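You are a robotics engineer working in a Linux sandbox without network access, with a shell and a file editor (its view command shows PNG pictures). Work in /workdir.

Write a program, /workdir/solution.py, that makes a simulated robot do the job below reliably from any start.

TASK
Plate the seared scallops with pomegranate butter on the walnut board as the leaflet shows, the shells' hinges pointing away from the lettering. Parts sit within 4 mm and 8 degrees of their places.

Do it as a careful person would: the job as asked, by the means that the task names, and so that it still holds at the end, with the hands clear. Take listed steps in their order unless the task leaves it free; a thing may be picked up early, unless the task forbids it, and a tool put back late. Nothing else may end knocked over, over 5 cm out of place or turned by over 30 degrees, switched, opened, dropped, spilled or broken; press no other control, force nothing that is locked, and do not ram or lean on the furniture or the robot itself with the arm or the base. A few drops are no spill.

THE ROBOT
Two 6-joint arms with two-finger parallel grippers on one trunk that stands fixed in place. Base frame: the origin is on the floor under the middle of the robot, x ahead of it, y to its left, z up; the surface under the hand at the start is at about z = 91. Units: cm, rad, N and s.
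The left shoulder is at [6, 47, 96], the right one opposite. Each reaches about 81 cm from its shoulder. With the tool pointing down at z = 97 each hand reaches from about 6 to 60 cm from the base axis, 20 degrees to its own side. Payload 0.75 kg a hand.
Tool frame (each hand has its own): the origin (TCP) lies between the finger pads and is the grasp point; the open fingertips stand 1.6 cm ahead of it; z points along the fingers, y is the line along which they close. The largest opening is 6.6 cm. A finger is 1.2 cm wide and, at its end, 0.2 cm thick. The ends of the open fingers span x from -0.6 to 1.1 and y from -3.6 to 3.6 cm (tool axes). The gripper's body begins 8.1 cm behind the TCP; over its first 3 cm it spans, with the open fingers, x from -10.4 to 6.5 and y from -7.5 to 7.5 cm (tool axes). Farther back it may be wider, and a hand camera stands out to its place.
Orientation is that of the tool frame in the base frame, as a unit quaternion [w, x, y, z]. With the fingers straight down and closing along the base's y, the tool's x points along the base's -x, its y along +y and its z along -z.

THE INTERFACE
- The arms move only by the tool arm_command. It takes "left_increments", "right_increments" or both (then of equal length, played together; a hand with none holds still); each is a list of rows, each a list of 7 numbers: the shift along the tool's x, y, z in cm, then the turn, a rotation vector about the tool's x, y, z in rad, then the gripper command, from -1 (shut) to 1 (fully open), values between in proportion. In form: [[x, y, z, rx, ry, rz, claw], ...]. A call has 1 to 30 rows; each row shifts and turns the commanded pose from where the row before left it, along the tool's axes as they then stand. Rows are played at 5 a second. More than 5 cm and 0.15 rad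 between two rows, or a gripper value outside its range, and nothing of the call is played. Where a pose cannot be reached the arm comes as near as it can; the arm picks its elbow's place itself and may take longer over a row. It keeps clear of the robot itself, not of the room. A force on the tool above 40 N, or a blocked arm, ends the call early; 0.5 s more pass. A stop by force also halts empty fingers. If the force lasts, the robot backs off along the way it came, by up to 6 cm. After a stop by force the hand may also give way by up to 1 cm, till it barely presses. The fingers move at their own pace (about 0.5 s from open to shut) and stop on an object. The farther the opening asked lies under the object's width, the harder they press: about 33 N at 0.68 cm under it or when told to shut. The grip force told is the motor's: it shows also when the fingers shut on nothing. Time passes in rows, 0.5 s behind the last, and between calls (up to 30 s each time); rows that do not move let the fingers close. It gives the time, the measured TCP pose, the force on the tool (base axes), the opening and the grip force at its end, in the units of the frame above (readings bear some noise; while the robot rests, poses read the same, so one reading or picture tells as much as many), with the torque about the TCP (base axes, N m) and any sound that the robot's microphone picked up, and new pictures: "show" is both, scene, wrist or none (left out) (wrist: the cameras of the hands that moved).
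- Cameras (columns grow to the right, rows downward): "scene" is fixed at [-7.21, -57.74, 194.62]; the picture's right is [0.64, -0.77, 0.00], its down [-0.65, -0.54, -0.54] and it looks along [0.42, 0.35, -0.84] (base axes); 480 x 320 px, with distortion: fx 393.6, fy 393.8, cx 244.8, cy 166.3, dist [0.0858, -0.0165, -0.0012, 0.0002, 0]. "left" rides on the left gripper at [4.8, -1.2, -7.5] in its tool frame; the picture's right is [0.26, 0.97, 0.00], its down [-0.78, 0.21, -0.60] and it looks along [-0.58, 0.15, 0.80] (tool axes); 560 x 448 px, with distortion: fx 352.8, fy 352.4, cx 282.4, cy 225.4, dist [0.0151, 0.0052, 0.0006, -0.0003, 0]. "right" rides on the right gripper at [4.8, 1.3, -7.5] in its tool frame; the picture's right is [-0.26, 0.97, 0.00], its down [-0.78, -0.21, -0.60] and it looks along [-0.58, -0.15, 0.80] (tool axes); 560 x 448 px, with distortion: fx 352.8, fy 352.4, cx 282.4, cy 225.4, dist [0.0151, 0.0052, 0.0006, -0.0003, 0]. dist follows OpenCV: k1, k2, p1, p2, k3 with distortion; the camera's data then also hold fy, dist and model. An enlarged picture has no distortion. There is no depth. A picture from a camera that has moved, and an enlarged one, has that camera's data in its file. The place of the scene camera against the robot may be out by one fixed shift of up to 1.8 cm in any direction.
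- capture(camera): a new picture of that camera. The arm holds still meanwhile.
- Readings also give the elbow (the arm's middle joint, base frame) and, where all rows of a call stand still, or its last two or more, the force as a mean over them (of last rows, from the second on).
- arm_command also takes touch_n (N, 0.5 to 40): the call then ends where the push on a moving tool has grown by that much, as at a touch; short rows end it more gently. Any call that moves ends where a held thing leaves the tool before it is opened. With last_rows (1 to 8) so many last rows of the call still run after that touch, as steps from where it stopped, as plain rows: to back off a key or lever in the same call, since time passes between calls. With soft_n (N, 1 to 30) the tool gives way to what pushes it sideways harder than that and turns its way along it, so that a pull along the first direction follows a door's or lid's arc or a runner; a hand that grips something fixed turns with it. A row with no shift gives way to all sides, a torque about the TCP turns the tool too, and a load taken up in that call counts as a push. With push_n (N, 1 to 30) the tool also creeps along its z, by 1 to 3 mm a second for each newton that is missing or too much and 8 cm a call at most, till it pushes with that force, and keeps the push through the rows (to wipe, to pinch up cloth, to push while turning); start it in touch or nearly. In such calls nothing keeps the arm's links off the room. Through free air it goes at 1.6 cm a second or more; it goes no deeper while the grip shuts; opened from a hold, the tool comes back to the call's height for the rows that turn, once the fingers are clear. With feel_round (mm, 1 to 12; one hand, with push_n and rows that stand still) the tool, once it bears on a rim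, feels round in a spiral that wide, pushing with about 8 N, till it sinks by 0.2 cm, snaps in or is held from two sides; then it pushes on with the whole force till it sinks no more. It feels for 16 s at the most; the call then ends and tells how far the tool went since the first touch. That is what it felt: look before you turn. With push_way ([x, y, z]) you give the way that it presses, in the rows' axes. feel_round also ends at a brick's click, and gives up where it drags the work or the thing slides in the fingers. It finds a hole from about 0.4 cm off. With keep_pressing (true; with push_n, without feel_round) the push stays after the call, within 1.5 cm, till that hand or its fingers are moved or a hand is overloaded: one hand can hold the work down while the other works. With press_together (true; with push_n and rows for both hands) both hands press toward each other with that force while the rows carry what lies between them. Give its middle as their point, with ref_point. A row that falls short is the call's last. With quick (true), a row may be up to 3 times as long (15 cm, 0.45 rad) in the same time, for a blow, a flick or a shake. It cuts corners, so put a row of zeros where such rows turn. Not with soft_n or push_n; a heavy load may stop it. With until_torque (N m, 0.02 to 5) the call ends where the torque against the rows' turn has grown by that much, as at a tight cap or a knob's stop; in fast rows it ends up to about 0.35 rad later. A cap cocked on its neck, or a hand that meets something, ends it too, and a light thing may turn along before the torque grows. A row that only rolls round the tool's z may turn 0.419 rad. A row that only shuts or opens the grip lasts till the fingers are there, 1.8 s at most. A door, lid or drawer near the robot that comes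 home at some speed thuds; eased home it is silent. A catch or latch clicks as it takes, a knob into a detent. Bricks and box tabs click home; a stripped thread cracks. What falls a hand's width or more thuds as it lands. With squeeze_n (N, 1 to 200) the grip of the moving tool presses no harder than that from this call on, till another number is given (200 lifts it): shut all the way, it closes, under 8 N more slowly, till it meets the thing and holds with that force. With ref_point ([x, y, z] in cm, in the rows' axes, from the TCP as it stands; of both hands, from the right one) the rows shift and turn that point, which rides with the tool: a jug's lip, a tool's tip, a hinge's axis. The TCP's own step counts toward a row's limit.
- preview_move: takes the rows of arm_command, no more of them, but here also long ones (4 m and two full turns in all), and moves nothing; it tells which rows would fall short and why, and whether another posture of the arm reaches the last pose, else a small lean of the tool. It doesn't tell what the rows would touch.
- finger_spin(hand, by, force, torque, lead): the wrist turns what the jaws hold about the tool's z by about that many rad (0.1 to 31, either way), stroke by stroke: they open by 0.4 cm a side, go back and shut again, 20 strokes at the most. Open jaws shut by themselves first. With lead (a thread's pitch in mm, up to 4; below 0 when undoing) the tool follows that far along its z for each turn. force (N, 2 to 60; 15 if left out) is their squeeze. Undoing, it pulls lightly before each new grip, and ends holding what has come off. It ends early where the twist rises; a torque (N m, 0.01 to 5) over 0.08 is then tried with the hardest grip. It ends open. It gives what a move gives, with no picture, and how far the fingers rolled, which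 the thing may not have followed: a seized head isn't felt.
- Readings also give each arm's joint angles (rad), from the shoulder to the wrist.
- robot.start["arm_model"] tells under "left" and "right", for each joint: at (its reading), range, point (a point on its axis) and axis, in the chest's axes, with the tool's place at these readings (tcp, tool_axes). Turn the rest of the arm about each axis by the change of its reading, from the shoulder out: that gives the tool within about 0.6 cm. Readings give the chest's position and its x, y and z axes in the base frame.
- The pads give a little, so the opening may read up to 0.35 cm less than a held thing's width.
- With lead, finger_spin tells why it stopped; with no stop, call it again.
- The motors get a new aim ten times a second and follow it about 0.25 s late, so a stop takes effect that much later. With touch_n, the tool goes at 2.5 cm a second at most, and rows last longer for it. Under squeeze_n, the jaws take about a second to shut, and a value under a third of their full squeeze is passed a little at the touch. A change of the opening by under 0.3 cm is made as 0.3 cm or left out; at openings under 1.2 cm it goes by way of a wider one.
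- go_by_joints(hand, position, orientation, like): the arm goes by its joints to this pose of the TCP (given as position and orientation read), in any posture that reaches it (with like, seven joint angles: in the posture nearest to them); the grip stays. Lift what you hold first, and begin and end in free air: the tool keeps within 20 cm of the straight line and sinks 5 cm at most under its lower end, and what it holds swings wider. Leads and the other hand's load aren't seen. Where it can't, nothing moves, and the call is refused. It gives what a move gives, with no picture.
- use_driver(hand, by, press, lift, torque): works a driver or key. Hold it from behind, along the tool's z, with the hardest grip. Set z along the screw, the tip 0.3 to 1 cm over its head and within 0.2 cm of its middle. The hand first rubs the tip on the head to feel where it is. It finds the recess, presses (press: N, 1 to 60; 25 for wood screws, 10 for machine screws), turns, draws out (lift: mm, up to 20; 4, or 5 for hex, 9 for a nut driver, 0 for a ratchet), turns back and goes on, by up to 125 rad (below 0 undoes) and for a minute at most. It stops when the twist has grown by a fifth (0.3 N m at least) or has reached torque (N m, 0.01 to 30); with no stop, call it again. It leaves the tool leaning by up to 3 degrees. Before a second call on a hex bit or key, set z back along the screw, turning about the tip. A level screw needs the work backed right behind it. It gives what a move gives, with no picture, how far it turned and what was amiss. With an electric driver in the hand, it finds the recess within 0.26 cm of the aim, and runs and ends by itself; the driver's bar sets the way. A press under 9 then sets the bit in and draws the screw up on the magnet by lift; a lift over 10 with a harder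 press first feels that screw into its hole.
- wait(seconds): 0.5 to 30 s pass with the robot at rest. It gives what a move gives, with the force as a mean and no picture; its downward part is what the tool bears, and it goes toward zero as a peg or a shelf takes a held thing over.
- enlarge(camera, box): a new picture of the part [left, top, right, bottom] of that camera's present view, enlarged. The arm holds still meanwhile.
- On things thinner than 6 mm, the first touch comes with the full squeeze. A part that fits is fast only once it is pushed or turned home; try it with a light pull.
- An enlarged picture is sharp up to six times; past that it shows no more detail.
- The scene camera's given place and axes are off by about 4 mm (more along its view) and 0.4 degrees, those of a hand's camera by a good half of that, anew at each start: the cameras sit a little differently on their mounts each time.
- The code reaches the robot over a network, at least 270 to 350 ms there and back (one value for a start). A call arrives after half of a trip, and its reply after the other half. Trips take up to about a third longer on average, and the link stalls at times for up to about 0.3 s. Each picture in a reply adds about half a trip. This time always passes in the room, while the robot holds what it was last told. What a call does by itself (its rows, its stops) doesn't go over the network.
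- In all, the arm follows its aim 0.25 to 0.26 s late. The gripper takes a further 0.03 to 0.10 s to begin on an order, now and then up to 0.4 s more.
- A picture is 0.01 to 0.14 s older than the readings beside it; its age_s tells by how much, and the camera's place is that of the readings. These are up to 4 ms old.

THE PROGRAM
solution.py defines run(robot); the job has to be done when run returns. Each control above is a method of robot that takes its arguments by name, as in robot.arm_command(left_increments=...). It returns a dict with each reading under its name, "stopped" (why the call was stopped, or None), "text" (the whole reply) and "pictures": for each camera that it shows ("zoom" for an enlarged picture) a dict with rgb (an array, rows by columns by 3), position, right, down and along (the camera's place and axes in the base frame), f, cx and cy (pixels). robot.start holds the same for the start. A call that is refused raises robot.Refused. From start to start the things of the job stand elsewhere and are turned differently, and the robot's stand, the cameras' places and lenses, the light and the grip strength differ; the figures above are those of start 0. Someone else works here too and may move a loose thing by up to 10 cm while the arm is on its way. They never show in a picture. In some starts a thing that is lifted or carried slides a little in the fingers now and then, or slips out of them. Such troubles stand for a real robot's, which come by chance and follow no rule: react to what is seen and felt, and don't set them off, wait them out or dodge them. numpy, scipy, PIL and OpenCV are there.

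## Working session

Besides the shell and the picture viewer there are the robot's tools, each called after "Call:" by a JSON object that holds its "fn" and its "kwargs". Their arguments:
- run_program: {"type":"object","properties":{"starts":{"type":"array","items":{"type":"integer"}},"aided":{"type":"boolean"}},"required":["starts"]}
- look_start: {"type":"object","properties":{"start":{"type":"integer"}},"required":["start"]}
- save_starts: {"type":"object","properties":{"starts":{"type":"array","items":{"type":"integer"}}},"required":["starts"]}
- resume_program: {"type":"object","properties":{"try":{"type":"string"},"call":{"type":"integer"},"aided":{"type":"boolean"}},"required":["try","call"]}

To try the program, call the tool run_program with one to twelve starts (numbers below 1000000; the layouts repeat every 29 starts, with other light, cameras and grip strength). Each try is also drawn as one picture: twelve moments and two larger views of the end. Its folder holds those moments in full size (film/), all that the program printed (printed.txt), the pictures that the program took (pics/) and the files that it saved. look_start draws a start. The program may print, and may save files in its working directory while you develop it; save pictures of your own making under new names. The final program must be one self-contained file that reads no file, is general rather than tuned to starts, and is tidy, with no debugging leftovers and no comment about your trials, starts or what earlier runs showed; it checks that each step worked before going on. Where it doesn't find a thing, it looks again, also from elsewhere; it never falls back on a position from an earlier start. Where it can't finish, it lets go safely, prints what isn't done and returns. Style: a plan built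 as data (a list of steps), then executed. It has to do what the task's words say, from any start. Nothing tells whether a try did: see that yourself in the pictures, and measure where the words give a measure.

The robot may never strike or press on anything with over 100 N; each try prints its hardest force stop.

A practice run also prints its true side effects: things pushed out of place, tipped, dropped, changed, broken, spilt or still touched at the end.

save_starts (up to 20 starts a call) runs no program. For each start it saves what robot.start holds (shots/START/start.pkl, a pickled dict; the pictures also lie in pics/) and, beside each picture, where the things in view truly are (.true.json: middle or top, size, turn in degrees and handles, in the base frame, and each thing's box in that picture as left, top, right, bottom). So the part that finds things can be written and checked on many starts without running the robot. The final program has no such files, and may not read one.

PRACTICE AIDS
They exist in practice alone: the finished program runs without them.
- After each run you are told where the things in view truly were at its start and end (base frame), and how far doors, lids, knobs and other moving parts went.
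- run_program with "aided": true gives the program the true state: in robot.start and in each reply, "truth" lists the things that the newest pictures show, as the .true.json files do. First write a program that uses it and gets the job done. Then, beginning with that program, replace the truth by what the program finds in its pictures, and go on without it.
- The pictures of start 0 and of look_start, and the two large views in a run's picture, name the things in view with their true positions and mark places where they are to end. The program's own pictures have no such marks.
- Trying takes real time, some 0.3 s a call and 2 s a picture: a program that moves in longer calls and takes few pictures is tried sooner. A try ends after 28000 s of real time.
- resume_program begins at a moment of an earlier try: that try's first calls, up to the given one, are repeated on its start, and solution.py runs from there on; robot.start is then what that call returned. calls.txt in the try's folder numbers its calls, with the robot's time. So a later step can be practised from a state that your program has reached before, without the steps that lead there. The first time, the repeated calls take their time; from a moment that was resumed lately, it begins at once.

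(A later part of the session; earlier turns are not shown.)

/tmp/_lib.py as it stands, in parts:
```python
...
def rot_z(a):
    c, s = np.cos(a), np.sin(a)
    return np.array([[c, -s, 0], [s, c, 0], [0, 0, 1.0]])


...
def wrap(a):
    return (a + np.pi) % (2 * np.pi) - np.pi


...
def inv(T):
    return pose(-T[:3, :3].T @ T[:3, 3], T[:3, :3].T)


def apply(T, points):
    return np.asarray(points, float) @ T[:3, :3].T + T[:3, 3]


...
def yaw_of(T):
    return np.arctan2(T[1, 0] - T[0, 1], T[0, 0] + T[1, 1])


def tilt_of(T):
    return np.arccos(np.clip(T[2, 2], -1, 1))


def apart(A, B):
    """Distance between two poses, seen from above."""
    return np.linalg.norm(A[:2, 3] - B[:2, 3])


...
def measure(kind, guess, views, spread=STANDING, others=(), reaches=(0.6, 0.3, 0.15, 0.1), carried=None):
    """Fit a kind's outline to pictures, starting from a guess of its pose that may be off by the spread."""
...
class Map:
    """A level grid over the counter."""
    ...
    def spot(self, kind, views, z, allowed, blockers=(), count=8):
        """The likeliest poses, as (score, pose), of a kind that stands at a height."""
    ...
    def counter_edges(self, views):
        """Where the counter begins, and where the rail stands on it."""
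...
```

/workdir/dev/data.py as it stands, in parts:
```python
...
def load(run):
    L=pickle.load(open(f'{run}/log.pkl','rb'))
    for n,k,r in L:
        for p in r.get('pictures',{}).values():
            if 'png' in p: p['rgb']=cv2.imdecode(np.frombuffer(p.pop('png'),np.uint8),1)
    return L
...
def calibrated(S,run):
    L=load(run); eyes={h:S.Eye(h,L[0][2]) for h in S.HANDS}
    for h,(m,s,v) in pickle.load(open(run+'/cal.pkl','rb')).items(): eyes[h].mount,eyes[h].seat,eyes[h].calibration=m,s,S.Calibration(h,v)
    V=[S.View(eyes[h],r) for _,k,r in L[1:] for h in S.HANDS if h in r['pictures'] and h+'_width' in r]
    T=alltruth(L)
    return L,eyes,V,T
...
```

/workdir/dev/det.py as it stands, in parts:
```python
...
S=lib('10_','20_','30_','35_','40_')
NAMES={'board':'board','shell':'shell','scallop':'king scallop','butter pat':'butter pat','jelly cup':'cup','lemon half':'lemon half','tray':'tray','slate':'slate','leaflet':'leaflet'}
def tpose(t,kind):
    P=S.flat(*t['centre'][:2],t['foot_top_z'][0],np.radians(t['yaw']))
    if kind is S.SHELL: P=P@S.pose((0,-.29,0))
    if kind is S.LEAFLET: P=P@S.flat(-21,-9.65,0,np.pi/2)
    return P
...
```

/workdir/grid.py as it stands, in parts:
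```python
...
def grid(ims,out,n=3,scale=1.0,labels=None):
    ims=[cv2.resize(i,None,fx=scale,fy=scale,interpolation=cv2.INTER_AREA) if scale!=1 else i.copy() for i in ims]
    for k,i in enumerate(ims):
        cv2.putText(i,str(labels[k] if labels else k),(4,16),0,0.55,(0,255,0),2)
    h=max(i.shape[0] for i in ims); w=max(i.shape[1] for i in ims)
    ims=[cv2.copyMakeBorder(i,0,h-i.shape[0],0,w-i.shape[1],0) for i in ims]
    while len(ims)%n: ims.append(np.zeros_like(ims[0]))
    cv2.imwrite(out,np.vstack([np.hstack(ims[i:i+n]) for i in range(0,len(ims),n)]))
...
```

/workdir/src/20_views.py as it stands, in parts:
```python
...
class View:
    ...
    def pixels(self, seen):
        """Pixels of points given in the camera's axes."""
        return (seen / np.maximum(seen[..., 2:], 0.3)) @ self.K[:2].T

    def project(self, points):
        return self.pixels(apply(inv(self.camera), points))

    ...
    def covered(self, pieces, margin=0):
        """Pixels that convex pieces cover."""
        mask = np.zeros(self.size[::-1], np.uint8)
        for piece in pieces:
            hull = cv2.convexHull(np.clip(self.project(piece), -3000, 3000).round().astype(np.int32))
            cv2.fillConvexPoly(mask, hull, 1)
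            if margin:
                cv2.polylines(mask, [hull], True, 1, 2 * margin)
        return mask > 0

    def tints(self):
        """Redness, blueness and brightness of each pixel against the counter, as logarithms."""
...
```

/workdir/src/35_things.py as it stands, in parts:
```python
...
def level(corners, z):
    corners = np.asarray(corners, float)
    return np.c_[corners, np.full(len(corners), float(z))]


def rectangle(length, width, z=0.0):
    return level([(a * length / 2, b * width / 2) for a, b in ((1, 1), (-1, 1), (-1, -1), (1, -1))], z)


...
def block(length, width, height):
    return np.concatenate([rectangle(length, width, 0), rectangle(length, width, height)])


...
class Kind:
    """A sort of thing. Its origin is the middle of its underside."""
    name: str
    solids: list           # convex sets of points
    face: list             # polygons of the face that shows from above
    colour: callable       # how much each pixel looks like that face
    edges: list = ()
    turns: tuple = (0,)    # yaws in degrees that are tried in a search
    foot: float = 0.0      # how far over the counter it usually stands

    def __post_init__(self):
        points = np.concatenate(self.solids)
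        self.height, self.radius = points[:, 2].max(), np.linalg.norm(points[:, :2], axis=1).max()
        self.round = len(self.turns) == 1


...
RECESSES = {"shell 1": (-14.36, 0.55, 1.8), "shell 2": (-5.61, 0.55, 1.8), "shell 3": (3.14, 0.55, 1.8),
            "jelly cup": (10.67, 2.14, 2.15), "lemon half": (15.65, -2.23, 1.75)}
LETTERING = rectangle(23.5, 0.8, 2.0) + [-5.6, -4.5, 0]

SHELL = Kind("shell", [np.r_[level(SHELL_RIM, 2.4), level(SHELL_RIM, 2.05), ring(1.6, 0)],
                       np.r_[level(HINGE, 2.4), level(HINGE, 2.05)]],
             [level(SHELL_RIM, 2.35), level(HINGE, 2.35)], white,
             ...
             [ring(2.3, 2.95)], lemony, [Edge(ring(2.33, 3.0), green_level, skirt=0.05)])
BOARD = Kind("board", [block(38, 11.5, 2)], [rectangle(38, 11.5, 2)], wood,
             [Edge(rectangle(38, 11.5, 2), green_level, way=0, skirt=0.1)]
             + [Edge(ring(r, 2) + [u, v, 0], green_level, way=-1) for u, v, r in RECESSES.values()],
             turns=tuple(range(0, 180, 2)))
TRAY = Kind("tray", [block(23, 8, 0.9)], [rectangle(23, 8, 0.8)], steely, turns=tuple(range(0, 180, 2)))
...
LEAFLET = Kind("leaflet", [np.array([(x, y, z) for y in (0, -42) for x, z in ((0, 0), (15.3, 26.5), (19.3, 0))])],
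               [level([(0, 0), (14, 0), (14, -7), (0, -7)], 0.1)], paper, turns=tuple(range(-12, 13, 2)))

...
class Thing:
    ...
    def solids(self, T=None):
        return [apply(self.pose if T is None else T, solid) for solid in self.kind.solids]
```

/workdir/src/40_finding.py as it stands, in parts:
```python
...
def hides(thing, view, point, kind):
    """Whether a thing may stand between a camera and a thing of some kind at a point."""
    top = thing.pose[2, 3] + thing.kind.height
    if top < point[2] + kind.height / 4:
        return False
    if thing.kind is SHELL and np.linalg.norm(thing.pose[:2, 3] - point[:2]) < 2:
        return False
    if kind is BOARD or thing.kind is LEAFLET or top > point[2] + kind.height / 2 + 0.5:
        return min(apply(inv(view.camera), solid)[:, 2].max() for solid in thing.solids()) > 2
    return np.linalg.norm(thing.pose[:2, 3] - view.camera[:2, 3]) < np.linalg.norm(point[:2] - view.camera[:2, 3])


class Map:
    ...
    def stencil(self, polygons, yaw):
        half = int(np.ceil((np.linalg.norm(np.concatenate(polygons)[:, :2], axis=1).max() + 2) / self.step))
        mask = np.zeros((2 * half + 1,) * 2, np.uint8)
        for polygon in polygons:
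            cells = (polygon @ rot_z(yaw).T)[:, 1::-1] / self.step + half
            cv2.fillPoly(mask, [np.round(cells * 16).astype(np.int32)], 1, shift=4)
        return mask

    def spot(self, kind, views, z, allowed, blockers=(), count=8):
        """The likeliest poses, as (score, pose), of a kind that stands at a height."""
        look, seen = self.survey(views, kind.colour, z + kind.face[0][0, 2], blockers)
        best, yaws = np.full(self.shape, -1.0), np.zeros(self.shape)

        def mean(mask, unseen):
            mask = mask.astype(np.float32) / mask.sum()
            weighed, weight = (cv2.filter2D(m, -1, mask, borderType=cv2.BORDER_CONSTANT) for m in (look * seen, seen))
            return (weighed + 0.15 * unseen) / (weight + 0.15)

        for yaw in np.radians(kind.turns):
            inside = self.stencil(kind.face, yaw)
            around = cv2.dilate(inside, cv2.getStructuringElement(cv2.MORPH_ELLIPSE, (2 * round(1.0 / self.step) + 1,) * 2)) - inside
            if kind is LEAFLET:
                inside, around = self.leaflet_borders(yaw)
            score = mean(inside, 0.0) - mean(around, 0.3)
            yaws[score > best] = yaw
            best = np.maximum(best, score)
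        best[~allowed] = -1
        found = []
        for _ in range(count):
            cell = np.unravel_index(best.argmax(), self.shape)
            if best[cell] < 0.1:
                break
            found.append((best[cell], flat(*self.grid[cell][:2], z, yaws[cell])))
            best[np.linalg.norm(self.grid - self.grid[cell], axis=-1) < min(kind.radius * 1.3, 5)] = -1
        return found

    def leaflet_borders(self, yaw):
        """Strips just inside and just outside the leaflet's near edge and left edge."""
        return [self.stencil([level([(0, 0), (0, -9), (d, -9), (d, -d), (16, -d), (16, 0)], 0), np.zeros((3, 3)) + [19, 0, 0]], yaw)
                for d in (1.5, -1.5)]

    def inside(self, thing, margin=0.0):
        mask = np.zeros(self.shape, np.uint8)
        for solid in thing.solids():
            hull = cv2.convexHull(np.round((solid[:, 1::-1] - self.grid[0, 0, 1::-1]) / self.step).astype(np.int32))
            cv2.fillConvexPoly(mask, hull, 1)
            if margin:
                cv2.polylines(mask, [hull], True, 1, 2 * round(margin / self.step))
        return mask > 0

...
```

View /workdir/view/a.png

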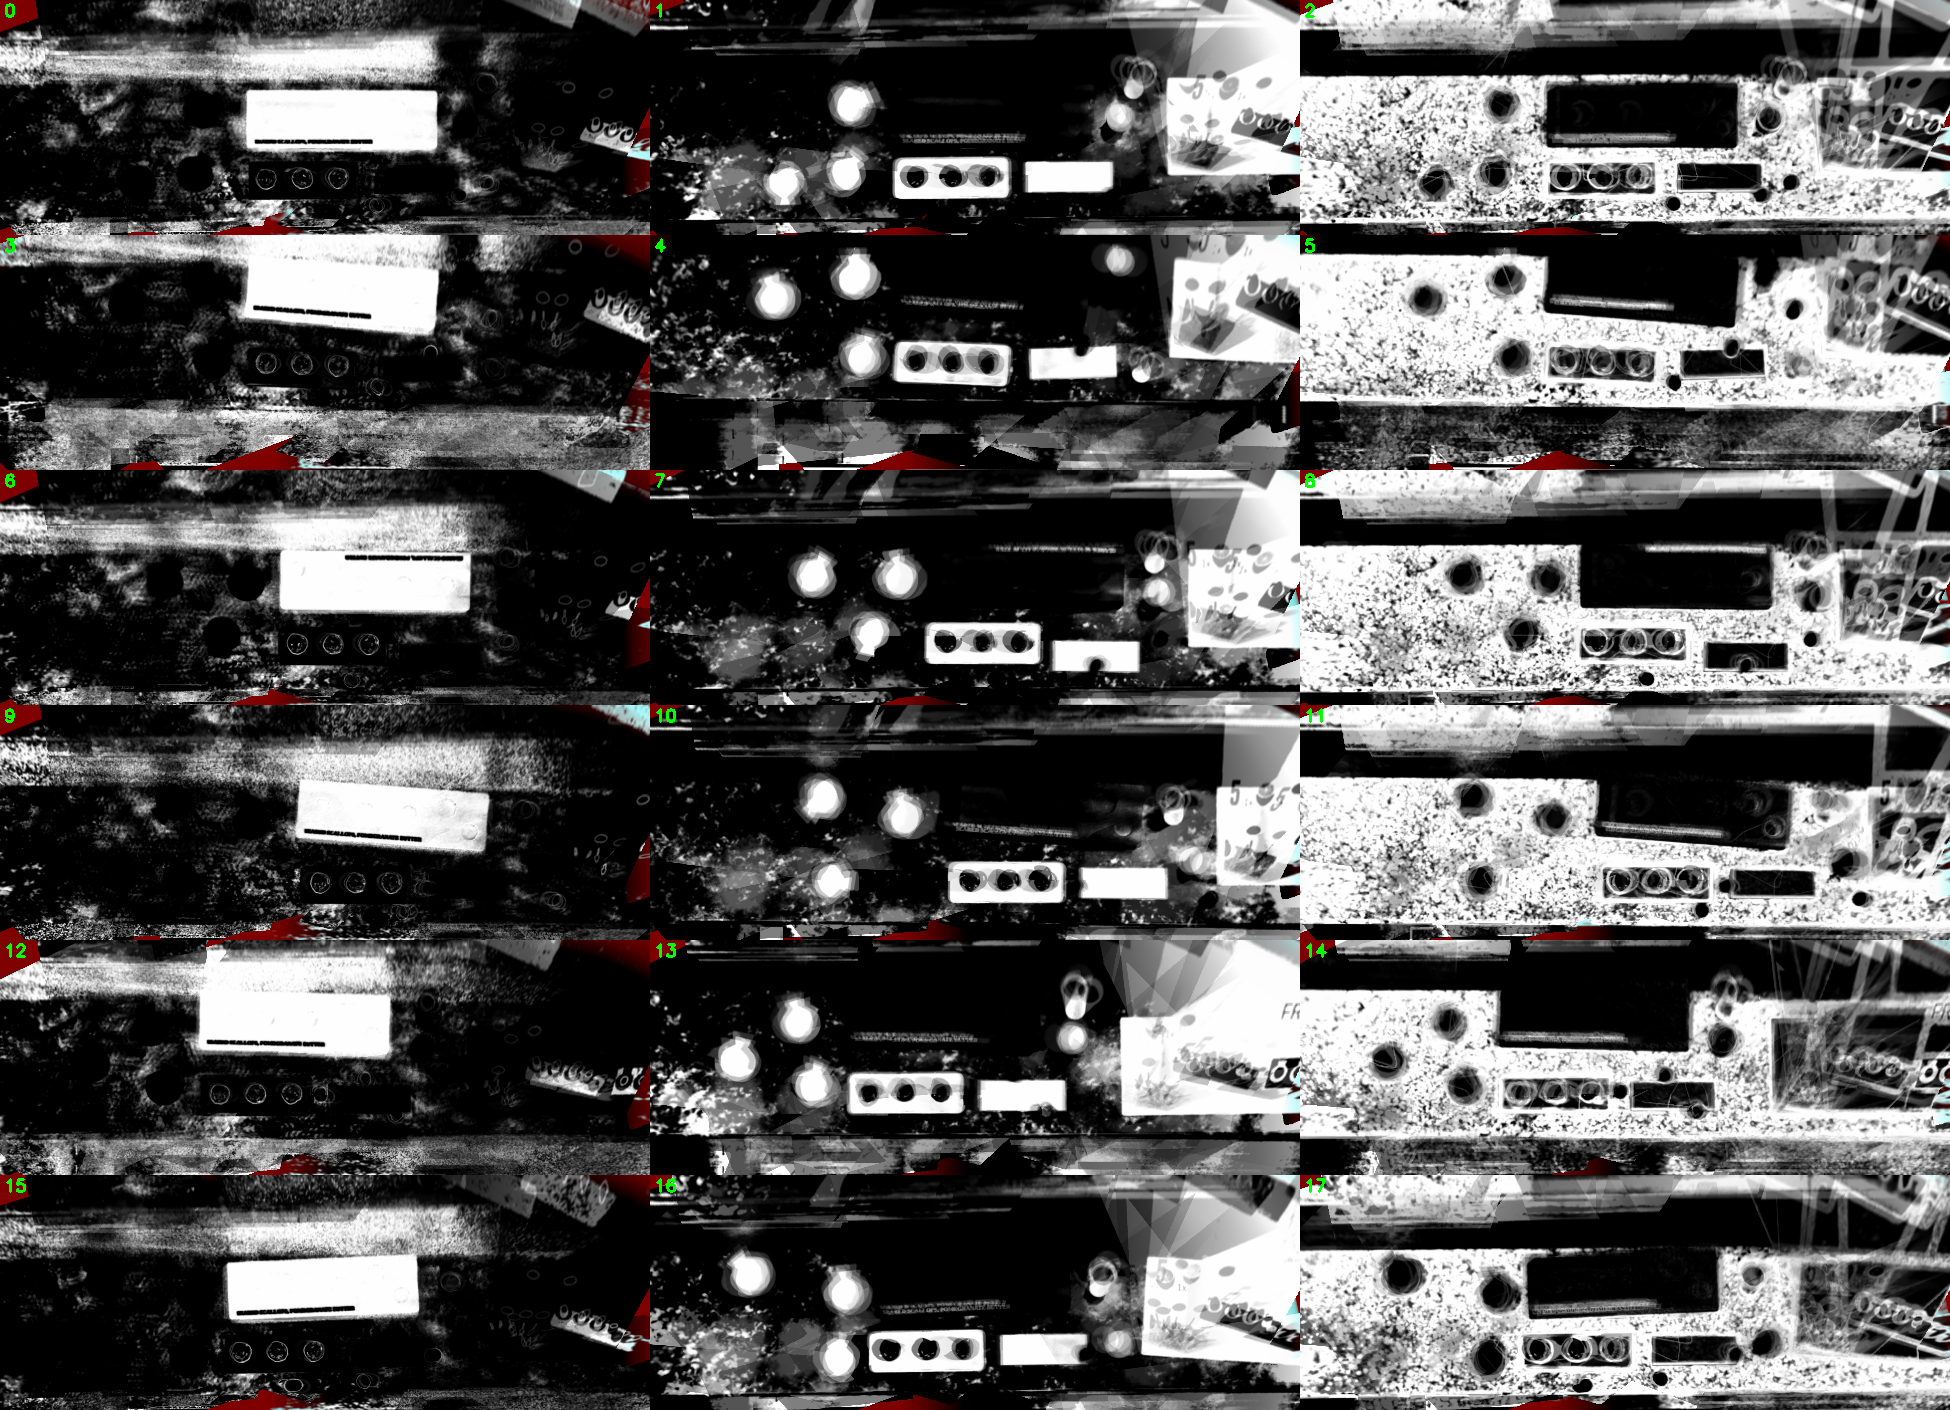

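```bash
cd /workdir && python3 - <<'E'
s=open('src/20_views.py').read()
s=s.replace('''        for piece in pieces:
            hull = cv2.convexHull(np.clip(self.project(piece), -3000, 3000).round().astype(np.int32))
''','''        for piece in pieces:
            seen = apply(inv(self.camera), piece)
            front, back = seen[seen[:, 2] > 1], seen[seen[:, 2] <= 1]
            if not len(front):
                continue
            cuts = front[:, None] + (back - front[:, None]) * (front[:, None, 2:] - 1) / (front[:, None, 2:] - back[:, 2:])
            hull = cv2.convexHull(self.pixels(np.r_[front, cuts.reshape(-1, 3)]).round().astype(np.int32))
''')
open('src/20_views.py','w').write(s)
s=open('src/40_finding.py').read()
a=s.index('    def leaflet_borders'); b=s.index('    def inside(self')
s=s[:a]+s[b:]
s=s.replace('''        for polygon in polygons:
            cells = (polygon @ rot_z(yaw).T)[:, 1::-1] / self.step + half
            cv2.fillPoly(mask, [np.round(cells * 16).astype(np.int32)], 1, shift=4)
        return mask
''','''        cells = [(polygon @ rot_z(yaw).T)[:, 1::-1] / self.step + half for polygon in polygons]
        return cv2.fillPoly(mask, [np.round(c * 16).astype(np.int32) for c in cells], 1, shift=4)
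''')
a=s.index('        def mean(mask, unseen)'); b=s.index('            yaws[score > best]')
s=s[:a]+'''        disc = cv2.getStructuringElement(cv2.MORPH_ELLIPSE, (2 * round(1.0 / self.step) + 1,) * 2)

        def mean(mask, unseen):
            mask = mask.astype(np.float32) / mask.sum()
            weighed, weight = (cv2.filter2D(m, -1, mask, borderType=cv2.BORDER_CONSTANT) for m in (look * seen, seen))
            return (weighed + 0.08 * unseen) / (weight + 0.08)

        for yaw in np.radians(kind.turns):
            inside = self.stencil(kind.face, yaw)
            score = (mean(inside, 0.0) + mean(inside - cv2.erode(inside, disc), 0.0)) / 2
            score -= mean(cv2.dilate(inside, disc) - inside, 0.3)
'''+s[b:]
s=s.replace('''    if kind is BOARD or thing.kind is LEAFLET or top > point[2] + kind.height / 2 + 0.5:
        return min(apply(inv(view.camera), solid)[:, 2].max() for solid in thing.solids()) > 2
''','''    if kind is BOARD or top > point[2] + kind.height / 2 + 0.5:
        return True
''')
open('src/40_finding.py','w').write(s)
s=open('src/35_things.py').read()
s=s.replace("[rectangle(38, 11.5, 2)], wood","[rectangle(38, 11.5, 2), LETTERING], wood").replace('''for u, v, r in RECESSES.values()],
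             turns=tuple(range(0, 180, 2)))''','''for u, v, r in RECESSES.values()],
             turns=ALONG)''').replace("turns=tuple(range(0, 180, 2))","turns=ALONG[:len(ALONG) // 2]")
s=s.replace("\nSHELL = Kind","ALONG = tuple(side + turn for side in (-90, 90) for turn in np.arange(-15, 15.1, 1.5))\n\nSHELL = Kind")
s=s.replace("[level([(0, 0), (14, 0), (14, -7), (0, -7)], 0.1)]","[level([(0, 0), (19.3, 0), (19.3, -20), (0, -20)], 0.1)]")
open('src/35_things.py','w').write(s)
E
python3 dev/det.py runs/009_*
```

```text
runs/009_start1 21.599999999999977 50.79999999999987
   leaflet 0.22 d(0.0 0.6 0) | 0.21 FALSE
   board 0.56 d(-0.4 0.6 0) | 0.41 FALSE
   tray 0.73 d(-0.3 0.2 0) | 0.47 FALSE
   slate 0.77 d(-0.1 0.3 0) | 0.44 FALSE
   shell 0.80 d(-0.6 0.5 -3) | 0.78 d(-0.6 0.4 -2) | 0.76 d(-0.5 0.3 -2) | 0.28 FALSE | 0.27 FALSE
   scallop 0.66 d(-0.5 0.4 0) | 0.65 d(-0.5 0.4 0) | 0.61 d(-0.5 0.4 0) | 0.11 FALSE
   butter pat 0.76 d(-0.1 0.2 0) | 0.72 d(-0.3 0.0 0) | 0.71 d(-0.0 0.4 0)
   jelly cup 0.73 d(0.1 0.5 0)
   lemon half 0.50 d(-0.4 0.6 0) | 0.16 FALSE | 0.14 FALSE | 0.14 FALSE | 0.12 FALSE
   t 10.236445426940918
runs/009_start12 31.59999999999994 61.59999999999984
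   leaflet 0.28 d(0.4 0.3 0) | 0.19 FALSE
   board 0.31 d(-1.0 0.1 178) | 0.22 FALSE
   tray 0.70 d(0.3 0.0 0) | 0.40 FALSE
   slate 0.75 d(-0.0 0.0 0) | 0.41 FALSE
   shell 0.82 d(0.5 0.0 -1) | 0.81 d(0.6 -0.0 3) | 0.80 d(0.5 0.1 -4) | 0.20 FALSE | 0.17 FALSE
   scallop 0.67 d(0.1 0.0 0) | 0.67 d(0.2 0.0 0) | 0.65 d(0.2 0.0 0) | 0.11 FALSE
   butter pat 0.73 d(0.3 -0.2 0) | 0.71 d(-0.1 -0.3 0) | 0.66 d(-0.2 0.1 0)
   jelly cup 0.62 d(0.4 0.0 0)
   lemon half 0.45 d(0.5 -0.2 0) | 0.26 FALSE | 0.14 FALSE | 0.11 FALSE
   t 9.909145832061768
runs/009_start18 21.799999999999976 50.79999999999987
   leaflet 0.24 d(-0.2 0.0 1) | 0.21 FALSE
   board 0.43 FALSE | 0.32 FALSE
   tray 0.71 d(-0.3 0.0 0) | 0.47 FALSE
   slate 0.75 d(-0.2 0.0 0) | 0.39 FALSE
   shell 0.83 d(-0.5 0.3 0) | 0.83 d(-0.3 0.3 1) | 0.80 d(-0.3 0.3 4) | 0.30 FALSE | 0.20 FALSE
   scallop 0.69 d(-0.6 0.2 0) | 0.68 d(-0.4 0.2 0) | 0.61 d(-0.5 0.2 0)
   butter pat 0.77 d(-0.1 0.1 0) | 0.74 d(-0.3 -0.2 0) | 0.71 d(-0.3 0.4 0) | 0.12 d(-0.9 -1.6 0)
   jelly cup 0.74 d(0.2 0.2 0)
   lemon half 0.54 d(-0.5 0.2 0) | 0.28 FALSE | 0.24 FALSE | 0.22 FALSE | 0.20 FALSE
   t 9.912480354309082
runs/009_start21 21.999999999999975 51.199999999999875
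   leaflet 0.33 d(-0.7 -0.3 0) | 0.23 FALSE
   board 0.44 d(-0.4 -0.4 0) | 0.30 FALSE
   tray 0.71 d(-0.3 -0.6 0) | 0.47 FALSE
   slate 0.78 d(-0.5 -0.5 0) | 0.44 FALSE
   shell 0.82 d(-0.2 -0.5 -2) | 0.79 d(-0.2 -0.3 -3) | 0.75 d(-0.0 -0.5 -2) | 0.31 FALSE | 0.26 FALSE
   scallop 0.66 d(-0.5 -0.4 0) | 0.65 d(-0.5 -0.4 0) | 0.62 d(-0.3 -0.2 0) | 0.12 FALSE | 0.11 FALSE
   butter pat 0.77 d(-0.5 -0.5 0) | 0.71 d(-0.4 -0.4 0) | 0.70 d(-0.6 -0.1 0)
   jelly cup 0.62 d(-0.2 -0.5 0)
   lemon half 0.63 d(-0.7 -0.3 0) | 0.31 FALSE | 0.23 FALSE | 0.23 FALSE | 0.17 FALSE
   t 9.847979068756104
runs/009_start23 26.39999999999996 55.799999999999855
   leaflet 0.31 d(0.0 0.1 0) | 0.22 FALSE
   board 0.33 d(-0.9 -0.2 -2) | 0.23 FALSE
   tray 0.73 d(-0.5 -0.4 0) | 0.44 FALSE
   slate 0.76 d(-0.6 -0.5 0) | 0.45 FALSE
   shell 0.80 d(-0.4 -0.2 5) | 0.79 d(-0.5 -0.3 0) | 0.79 d(-0.4 -0.4 2) | 0.29 FALSE | 0.20 FALSE
   scallop 0.66 d(-0.7 -0.4 0) | 0.65 d(-0.7 -0.4 0) | 0.59 d(-0.5 -0.2 0) | 0.15 FALSE | 0.12 FALSE
   butter pat 0.76 d(-0.5 -0.4 0) | 0.72 d(-0.7 -0.3 0) | 0.71 d(-0.3 -0.2 0)
   jelly cup 0.71 d(-0.1 -0.3 0)
   lemon half 0.62 d(-0.8 -0.2 0) | 0.22 FALSE | 0.20 FALSE | 0.17 FALSE | 0.16 FALSE
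   t 9.66550898551941
runs/009_start27 21.999999999999975 50.99999999999987
   leaflet 0.30 d(0.5 0.3 1) | 0.22 FALSE
   board 0.53 d(-0.0 0.6 0) | 0.37 FALSE
   tray 0.72 d(-0.1 0.2 0) | 0.43 FALSE
   slate 0.74 d(0.3 0.1 0) | 0.44 FALSE
   shell 0.83 d(-0.5 0.6 0) | 0.79 d(-0.1 0.4 4) | 0.77 d(-0.2 0.4 0) | 0.33 FALSE | 0.27 FALSE
   scallop 0.69 d(-0.3 0.2 0) | 0.68 d(-0.1 0.2 0) | 0.63 d(-0.1 0.4 0) | 0.14 FALSE | 0.13 FALSE
   butter pat 0.74 d(0.5 0.2 0) | 0.73 d(-0.0 0.0 0) | 0.71 d(-0.0 -0.5 0) | 0.16 d(-0.6 -1.9 0)
   jelly cup 0.52 d(0.6 0.3 0)
   lemon half 0.69 d(0.3 0.4 0) | 0.29 FALSE | 0.28 FALSE | 0.27 FALSE | 0.22 FALSE
   t 9.73066520690918
```

```bash
cd /workdir && python3 - <<'E'
s=open('src/40_finding.py').read()
a=s.index('        def mean(mask, unseen)'); b=s.index('            yaws[score > best]')
s=s[:a]+'''        before_rail = seen * (self.grid[..., 0] < self.grid[allowed][:, 0].max() - 2)

        def mean(mask, unseen, seen=seen):
            mask = mask.astype(np.float32) / mask.sum()
            weighed, weight = (cv2.filter2D(m, -1, mask, borderType=cv2.BORDER_CONSTANT) for m in (look * seen, seen))
            return (weighed + 0.08 * unseen) / (weight + 0.08)

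        for yaw in np.radians(kind.turns):
            inside = self.stencil(kind.face, yaw)
            score = (mean(inside, 0.0) + mean(inside - cv2.erode(inside, disc), 0.0)) / 2
            score -= mean(cv2.dilate(inside, disc) - inside, 0.3, before_rail if kind is BOARD else seen)
            for weight, polygon in kind.marks:
                score += weight * mean(self.stencil([polygon], yaw), 0.3)
'''+s[b:]
open('src/40_finding.py','w').write(s)
s=open('src/35_things.py').read()
s=s.replace("[rectangle(38, 11.5, 2), LETTERING], wood","[rectangle(38, 11.5, 2)], wood").replace("turns=ALONG)","turns=ALONG, marks=[(-0.4, LETTERING), (0.4, LETTERING * [-1, -1, 1])])")
s=s.replace("    foot: float = 0.0 ","    marks: list = ()       # further (weight, polygon) in which its colour counts for or against it\n    foot: float = 0.0 ")
s=s.replace('''paper, turns=tuple(range(-12, 13, 2)))''','''paper, turns=tuple(range(-12, 13, 2)),
               marks=[(1.0, level([(3, -3), (17, -3), (17, -15), (3, -15)], 0))]
               + [(0.6 * d, level([(0, 0), (0, -10), (d, -10), (d, -d), (17, -d), (17, 0)], 0)) for d in (1, -1)])''')
open('src/35_things.py','w').write(s)
E
cat >> dev/det.py <<'E'
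E
python3 dev/det.py runs/009_* | grep -E "leaf|board|runs"
```

```text
runs/009_start1 21.599999999999977 50.79999999999987
   leaflet 1.24 d(0.0 0.6 0) | 1.10 FALSE
   board 0.79 d(-0.6 0.6 0) | 0.62 FALSE
runs/009_start12 31.59999999999994 61.59999999999984
   leaflet 1.30 d(0.4 0.1 0) | 1.15 FALSE
   board 0.56 FALSE | 0.55 FALSE
runs/009_start18 21.799999999999976 50.79999999999987
   leaflet 1.27 d(-0.2 0.2 1) | 1.08 FALSE
   board 0.82 d(-0.4 0.3 0) | 0.62 FALSE
runs/009_start21 21.999999999999975 51.199999999999875
   leaflet 1.36 d(-0.7 -0.3 0) | 1.20 FALSE
   board 0.78 d(-0.4 -0.4 0) | 0.58 FALSE
runs/009_start23 26.39999999999996 55.799999999999855
   leaflet 1.45 d(-0.2 0.1 0) | 1.14 FALSE
   board 0.75 d(-0.9 -0.2 -2) | 0.61 FALSE
runs/009_start27 21.999999999999975 50.99999999999987
   leaflet 1.46 d(0.5 0.3 1) | 1.13 FALSE
   board 0.84 d(-0.2 0.6 0) | 0.66 FALSE
```

```bash
cd /workdir && python3 - <<'E'
s=open('src/35_things.py').read()
s=s.replace("marks=[(-0.4, LETTERING), (0.4, LETTERING * [-1, -1, 1])]","marks=[(-1.0, LETTERING), (1.0, LETTERING + [0, 1.2, 0])]")
s=s.replace("rectangle(23.5, 0.8, 2.0)","rectangle(23.5, 0.6, 2.0)")
open('src/35_things.py','w').write(s)
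E
cat > dev/fit.py <<'E'
import sys; sys.path.insert(0,'/workdir/dev')
from det import *
cols={(r,h):g for r,h,k,g,c in pickle.load(open('/tmp/col.pkl','rb'))}
def crop(v,pts,found,close,size=240):
    uv=found; c=uv.mean(0); r=max(np.ptp(uv,axis=0).max()*.65,30); k=size/2/r
    A=np.array([[k,0,size/2-k*c[0]],[0,k,size/2-k*c[1]]]); im=cv2.warpAffine(v.rgb[...,::-1],A,(size,size))
    for p,f,g in zip(pts,found,close):
        cv2.circle(im,tuple((A@[*p,1]).round().astype(int)),0,(255,0,0)); cv2.circle(im,tuple((A@[*f,1]).round().astype(int)),1,(0,255,0) if g else (0,0,255))
    return im
def crops(fit,n=4):
    out=[];i=0
    for v,p,f,nr,w in fit.traces:
        out.append((len(p),crop(v,v.project(S.apply(fit.pose,p)),f,fit.close[i:i+len(p)]))); i+=len(p)
    return [o[1] for o in out[:n]]
if __name__=='__main__':
  IM={}
  for run in sys.argv[1:]:
    L,eyes,VV,T=calibrated(S,run); V=VV[:22]; M=S.Map(); t0=time.time()
    for h in eyes: eyes[h].counter=cols[run,h]
    near,far=M.counter_edges(V); ok=(M.grid[...,0]>near)&(M.grid[...,0]<far); block=[]; things=[]; R=[]
    for kind,n in((S.LEAFLET,1),(S.BOARD,1),(S.SHELL,3),(S.SCALLOP,3),(S.PAT,3),(S.CUP,1),(S.LEMON,1)):
        c=M.spot(kind,V,91+kind.foot,ok,block,n); things+=[S.Thing(kind,P) for sc,P in c]
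        if kind is S.LEAFLET: block=things[:]; ok&=~M.inside(block[0])
    for th in things[1:]:
        kind=th.kind; t=min([t for t in T if NAMES[kind.name] in t['name']],key=lambda t:S.apart(tpose(t,kind),th.pose)); G=tpose(t,kind)
        sp=S.LOOSE if kind is S.PAT else S.STANDING*[1,1,25,1,1,1]
        f=S.measure(kind,th.pose,V,sp,[o for o in things if o is not th]); th.pose=f.pose
        mid=S.apply(f.pose,[0,0,kind.height/2]); R.append((kind,f,mid,np.r_[G[:2,3],t['centre'][2]],G,t)); IM.setdefault(kind.name,[]).extend(crops(f,2 if kind in(S.SHELL,S.SCALLOP,S.PAT) else 6))
    A=np.array([r[2][:2] for r in R]); B=np.array([r[3][:2] for r in R]); a=A[:,0]+1j*A[:,1]; b=B[:,0]+1j*B[:,1]; k=((a-a.mean()).conj()@(b-b.mean()))/np.sum(abs(a-a.mean())**2); e=(a-a.mean())*k/abs(k)+b.mean()-b
    print(run,'scale %.4f rot %.2f shift'%(abs(k),np.degrees(np.angle(k))),np.round(b.mean()-a.mean(),2),'t',round(time.time()-t0))
    for (kind,f,mid,g,G,t),d in zip(R,e):
        print('  %-10s xy %5.1f %5.1f z %5.1f yaw %5.1f tilt %4.1f/%2d share %.2f n %4d doubt'%(kind.name,d.real*10,d.imag*10,(mid[2]-g[2])*10,0 if kind.round else np.degrees(S.wrap(S.yaw_of(f.pose)+np.angle(k)-S.yaw_of(G))),np.degrees(S.tilt_of(f.pose)),t['tilt'],f.share,f.count),f.doubt[:3]*10)
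  pickle.dump(IM,open('/tmp/im.pkl','wb'))
E
python3 dev/fit.py runs/009_*
```

```text
runs/009_start1 scale 1.0000 rot -0.49 shift (0.29-0.39j) t 11
  board      xy  -0.3   0.6 z  -1.1 yaw   0.4 tilt  0.1/ 0 share 0.91 n 2711 doubt [0.09 0.06 0.12]
  shell      xy   0.3   0.2 z   1.3 yaw   0.1 tilt  0.0/ 0 share 0.99 n  676 doubt [0.14 0.13 0.21]
  shell      xy   0.1  -0.0 z   0.7 yaw   0.0 tilt  0.0/ 0 share 1.00 n  403 doubt [0.13 0.12 0.29]
  shell      xy   0.1  -0.4 z   1.0 yaw   0.5 tilt  0.0/ 0 share 0.98 n  425 doubt [0.12 0.13 0.27]
  scallop    xy  -0.2   0.2 z   0.5 yaw   0.0 tilt  0.0/ 0 share 0.71 n  131 doubt [0.23 0.28 0.6 ]
  scallop    xy  -0.1  -0.1 z   1.3 yaw   0.0 tilt  0.0/ 0 share 0.74 n  126 doubt [0.25 0.29 0.7 ]
  scallop    xy  -0.0   0.2 z   1.4 yaw   0.0 tilt  0.0/ 0 share 0.75 n  140 doubt [0.22 0.23 0.56]
  butter pat xy   0.6   0.0 z   0.2 yaw   0.0 tilt 11.5/26 share 0.54 n  313 doubt [0.16 0.19 0.44]
  butter pat xy  -0.1  -0.2 z   1.8 yaw   0.0 tilt 16.1/ 0 share 0.75 n  152 doubt [0.18 0.23 0.44]
  butter pat xy   0.1  -0.3 z   2.8 yaw   0.0 tilt 24.6/ 0 share 0.71 n  305 doubt [0.16 0.2  0.41]
  jelly cup  xy  -1.0  -0.1 z  -0.1 yaw   0.0 tilt  0.0/ 0 share 0.85 n  900 doubt [0.25 0.15 0.23]
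  lemon half xy   0.6  -0.2 z  -0.3 yaw   0.0 tilt  0.0/ 0 share 0.97 n  445 doubt [0.33 0.25 0.51]
runs/009_start12 scale 0.9990 rot 0.31 shift (-0.32+0.01j) t 11
  board      xy   0.4   0.5 z  -0.9 yaw  -0.2 tilt  0.1/ 0 share 0.88 n 2400 doubt [0.19 0.08 0.17]
  shell      xy   0.2   0.6 z   0.9 yaw   0.5 tilt  0.0/ 0 share 1.00 n  519 doubt [0.29 0.16 0.27]
  shell      xy   0.0   0.3 z   0.7 yaw  -0.3 tilt  0.0/ 0 share 0.99 n  753 doubt [0.19 0.12 0.22]
  shell      xy   0.2  -0.1 z   0.6 yaw  -0.0 tilt  0.0/ 0 share 1.00 n  705 doubt [0.11 0.12 0.19]
  scallop    xy   0.0  -0.1 z   0.6 yaw   0.0 tilt  0.0/ 0 share 0.77 n  215 doubt [0.22 0.2  0.35]
  scallop    xy  -0.4   0.1 z   0.6 yaw   0.0 tilt  0.0/ 0 share 0.78 n  218 doubt [0.19 0.18 0.33]
  scallop    xy   0.3   0.0 z   0.9 yaw   0.0 tilt  0.0/ 0 share 0.74 n  220 doubt [0.15 0.17 0.3 ]
  butter pat xy  -1.2  -0.4 z   0.4 yaw   0.0 tilt  6.2/ 0 share 0.55 n  309 doubt [0.46 0.26 0.55]
  butter pat xy  -0.1  -0.6 z   1.7 yaw   0.0 tilt 13.1/ 0 share 0.84 n  171 doubt [0.24 0.25 0.48]
  butter pat xy  -0.2   0.3 z   1.1 yaw   0.0 tilt  7.2/ 0 share 0.78 n  385 doubt [0.35 0.2  0.34]
  jelly cup  xy   0.0  -0.2 z  -0.2 yaw   0.0 tilt  0.0/ 0 share 0.98 n  732 doubt [0.14 0.13 0.2 ]
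  lemon half xy   0.7  -0.5 z   0.4 yaw   0.0 tilt  0.0/ 0 share 0.98 n  369 doubt [0.73 0.28 0.48]
runs/009_start18 scale 1.0003 rot -0.34 shift (0.22-0.22j) t 11
  board      xy   0.2  -0.0 z  -1.2 yaw   0.3 tilt  0.1/ 0 share 0.76 n 2826 doubt [0.1  0.07 0.13]
  shell      xy  -0.5   0.3 z   0.9 yaw  -0.5 tilt  0.0/ 0 share 1.00 n  643 doubt [0.14 0.11 0.23]
  shell      xy   0.1   0.2 z   0.6 yaw   0.1 tilt  0.0/ 0 share 0.99 n  699 doubt [0.13 0.1  0.18]
  shell      xy   0.3  -0.6 z   0.8 yaw   0.4 tilt  0.0/ 0 share 1.00 n  467 doubt [0.12 0.14 0.28]
  scallop    xy  -0.3   0.1 z  -0.2 yaw   0.0 tilt  0.0/ 0 share 0.64 n  101 doubt [0.28 0.27 0.68]
  scallop    xy  -0.2   0.1 z   1.8 yaw   0.0 tilt  0.0/ 0 share 0.89 n  127 doubt [0.18 0.25 0.61]
  scallop    xy   0.1  -0.1 z   0.6 yaw   0.0 tilt  0.0/ 0 share 0.87 n  131 doubt [0.24 0.24 0.53]
  butter pat xy   1.3   0.2 z   2.0 yaw   0.0 tilt  8.1/ 0 share 0.22 n  317 doubt [0.23 0.29 0.62]
  butter pat xy  -0.1  -0.3 z   1.1 yaw   0.0 tilt 11.5/ 0 share 0.90 n  137 doubt [0.21 0.38 0.62]
  butter pat xy  -0.2   0.7 z   2.3 yaw   0.0 tilt 16.0/ 0 share 0.80 n  299 doubt [0.18 0.18 0.34]
  jelly cup  xy  -0.0  -0.6 z  -0.4 yaw   0.0 tilt  0.0/ 0 share 0.92 n  848 doubt [0.21 0.14 0.2 ]
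  lemon half xy  -0.8   0.0 z   0.1 yaw   0.0 tilt  0.0/ 0 share 0.97 n  357 doubt [0.26 0.19 0.34]
runs/009_start21 scale 0.9999 rot 0.30 shift (0.3+0.42j) t 11
  board      xy   0.7   0.3 z  -1.4 yaw   0.0 tilt  0.0/ 0 share 0.89 n 2846 doubt [0.09 0.07 0.12]
  shell      xy   0.1  -0.4 z   0.8 yaw   0.7 tilt  0.0/ 0 share 0.98 n  633 doubt [0.16 0.12 0.24]
  shell      xy  -0.5   0.4 z   0.3 yaw  -0.2 tilt  0.0/ 0 share 0.98 n  633 doubt [0.13 0.11 0.18]
  shell      xy  -0.2   0.2 z   0.6 yaw  -0.1 tilt  0.0/ 0 share 0.96 n  437 doubt [0.12 0.13 0.26]
  scallop    xy   0.0   0.2 z   1.2 yaw   0.0 tilt  0.0/ 0 share 0.68 n  124 doubt [0.21 0.23 0.46]
  scallop    xy  -0.2  -0.3 z   1.8 yaw   0.0 tilt  0.0/ 0 share 0.81 n  135 doubt [0.19 0.26 0.53]
  scallop    xy   0.0  -0.1 z   1.3 yaw   0.0 tilt  0.0/ 0 share 0.75 n  121 doubt [0.26 0.21 0.53]
  butter pat xy   0.0  -1.1 z   1.1 yaw   0.0 tilt 13.3/22 share 0.64 n  255 doubt [0.16 0.2  0.39]
  butter pat xy   0.8   0.5 z   1.3 yaw   0.0 tilt  2.2/ 0 share 0.75 n  139 doubt [0.22 0.22 0.59]
  butter pat xy  -0.8  -0.1 z   2.3 yaw   0.0 tilt 20.6/ 0 share 0.69 n  266 doubt [0.21 0.31 0.44]
  jelly cup  xy   0.2   0.1 z  -0.5 yaw   0.0 tilt  0.0/ 0 share 0.93 n  700 doubt [0.21 0.14 0.21]
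  lemon half xy  -0.1   0.2 z   0.1 yaw   0.0 tilt  0.0/ 0 share 1.00 n  332 doubt [0.24 0.23 0.38]
runs/009_start23 scale 1.0001 rot -0.12 shift (0.44+0.25j) t 11
  board      xy   0.1   0.4 z  -1.2 yaw  -0.5 tilt  0.0/ 0 share 0.92 n 2475 doubt [0.11 0.08 0.13]
  shell      xy  -0.1   0.1 z   0.4 yaw   0.1 tilt  0.0/ 0 share 1.00 n  653 doubt [0.19 0.14 0.27]
  shell      xy  -0.6   0.2 z   0.3 yaw  -0.2 tilt  0.0/ 0 share 0.98 n  541 doubt [0.09 0.1  0.25]
  shell      xy   0.3  -0.3 z   0.3 yaw   0.4 tilt  0.0/ 0 share 1.00 n  444 doubt [0.13 0.14 0.27]
  scallop    xy   0.0  -0.2 z   0.6 yaw   0.0 tilt  0.0/ 0 share 0.62 n  151 doubt [0.29 0.33 0.56]
  scallop    xy   0.4   0.3 z   0.4 yaw   0.0 tilt  0.0/ 0 share 0.86 n  151 doubt [0.24 0.23 0.56]
  scallop    xy  -0.2  -0.0 z   1.7 yaw   0.0 tilt  0.0/ 0 share 0.90 n  209 doubt [0.17 0.16 0.55]
  butter pat xy  -0.3  -0.6 z   0.1 yaw   0.0 tilt 16.4/21 share 0.75 n  304 doubt [0.19 0.14 0.3 ]
  butter pat xy  -0.0   0.0 z   2.2 yaw   0.0 tilt  4.8/ 0 share 0.76 n  171 doubt [0.24 0.22 0.39]
  butter pat xy   0.8   0.2 z   2.4 yaw   0.0 tilt 13.7/33 share 0.57 n  181 doubt [0.29 0.25 0.54]
  jelly cup  xy  -0.4  -0.3 z  -0.3 yaw   0.0 tilt  0.0/ 0 share 0.84 n  637 doubt [0.43 0.18 0.34]
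  lemon half xy  -0.1   0.2 z  -0.0 yaw   0.0 tilt  0.0/ 0 share 0.98 n  490 doubt [0.34 0.17 0.38]
runs/009_start27 scale 0.9998 rot -0.78 shift (-0.06-0.36j) t 10
  board      xy   0.1   0.3 z  -1.1 yaw  -0.4 tilt  0.1/ 0 share 0.89 n 2901 doubt [0.08 0.05 0.12]
  shell      xy  -0.3  -0.3 z   1.2 yaw  -0.4 tilt  0.0/ 0 share 0.99 n  690 doubt [0.15 0.13 0.24]
  shell      xy   0.1  -0.2 z   0.7 yaw   0.2 tilt  0.0/ 0 share 0.99 n  757 doubt [0.11 0.12 0.18]
  shell      xy   0.5   0.9 z   0.8 yaw  -0.6 tilt  0.0/ 0 share 1.00 n  469 doubt [0.11 0.14 0.26]
  scallop    xy  -0.3   0.2 z   0.1 yaw   0.0 tilt  0.0/ 0 share 0.67 n  127 doubt [0.3  0.41 0.75]
  scallop    xy  -0.0  -0.2 z   0.9 yaw   0.0 tilt  0.0/ 0 share 0.81 n  118 doubt [0.26 0.24 0.66]
  scallop    xy   0.1   0.1 z   0.7 yaw   0.0 tilt  0.0/ 0 share 0.68 n  153 doubt [0.19 0.22 0.62]
  butter pat xy  -0.2   0.7 z   2.1 yaw   0.0 tilt 15.6/ 0 share 0.53 n  340 doubt [0.16 0.16 0.38]
  butter pat xy  -0.0  -0.1 z   2.0 yaw   0.0 tilt 18.3/ 0 share 0.81 n  113 doubt [0.28 0.42 0.74]
  butter pat xy  -0.3  -0.5 z   1.5 yaw   0.0 tilt 12.6/ 0 share 0.82 n   93 doubt [0.25 0.97 0.8 ]
  jelly cup  xy   0.3  -0.7 z  -0.4 yaw   0.0 tilt  0.0/ 0 share 0.94 n  664 doubt [0.26 0.15 0.33]
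  lemon half xy   0.1  -0.1 z   0.2 yaw   0.0 tilt  0.0/ 0 share 0.87 n  453 doubt [0.14 0.16 0.29]
```

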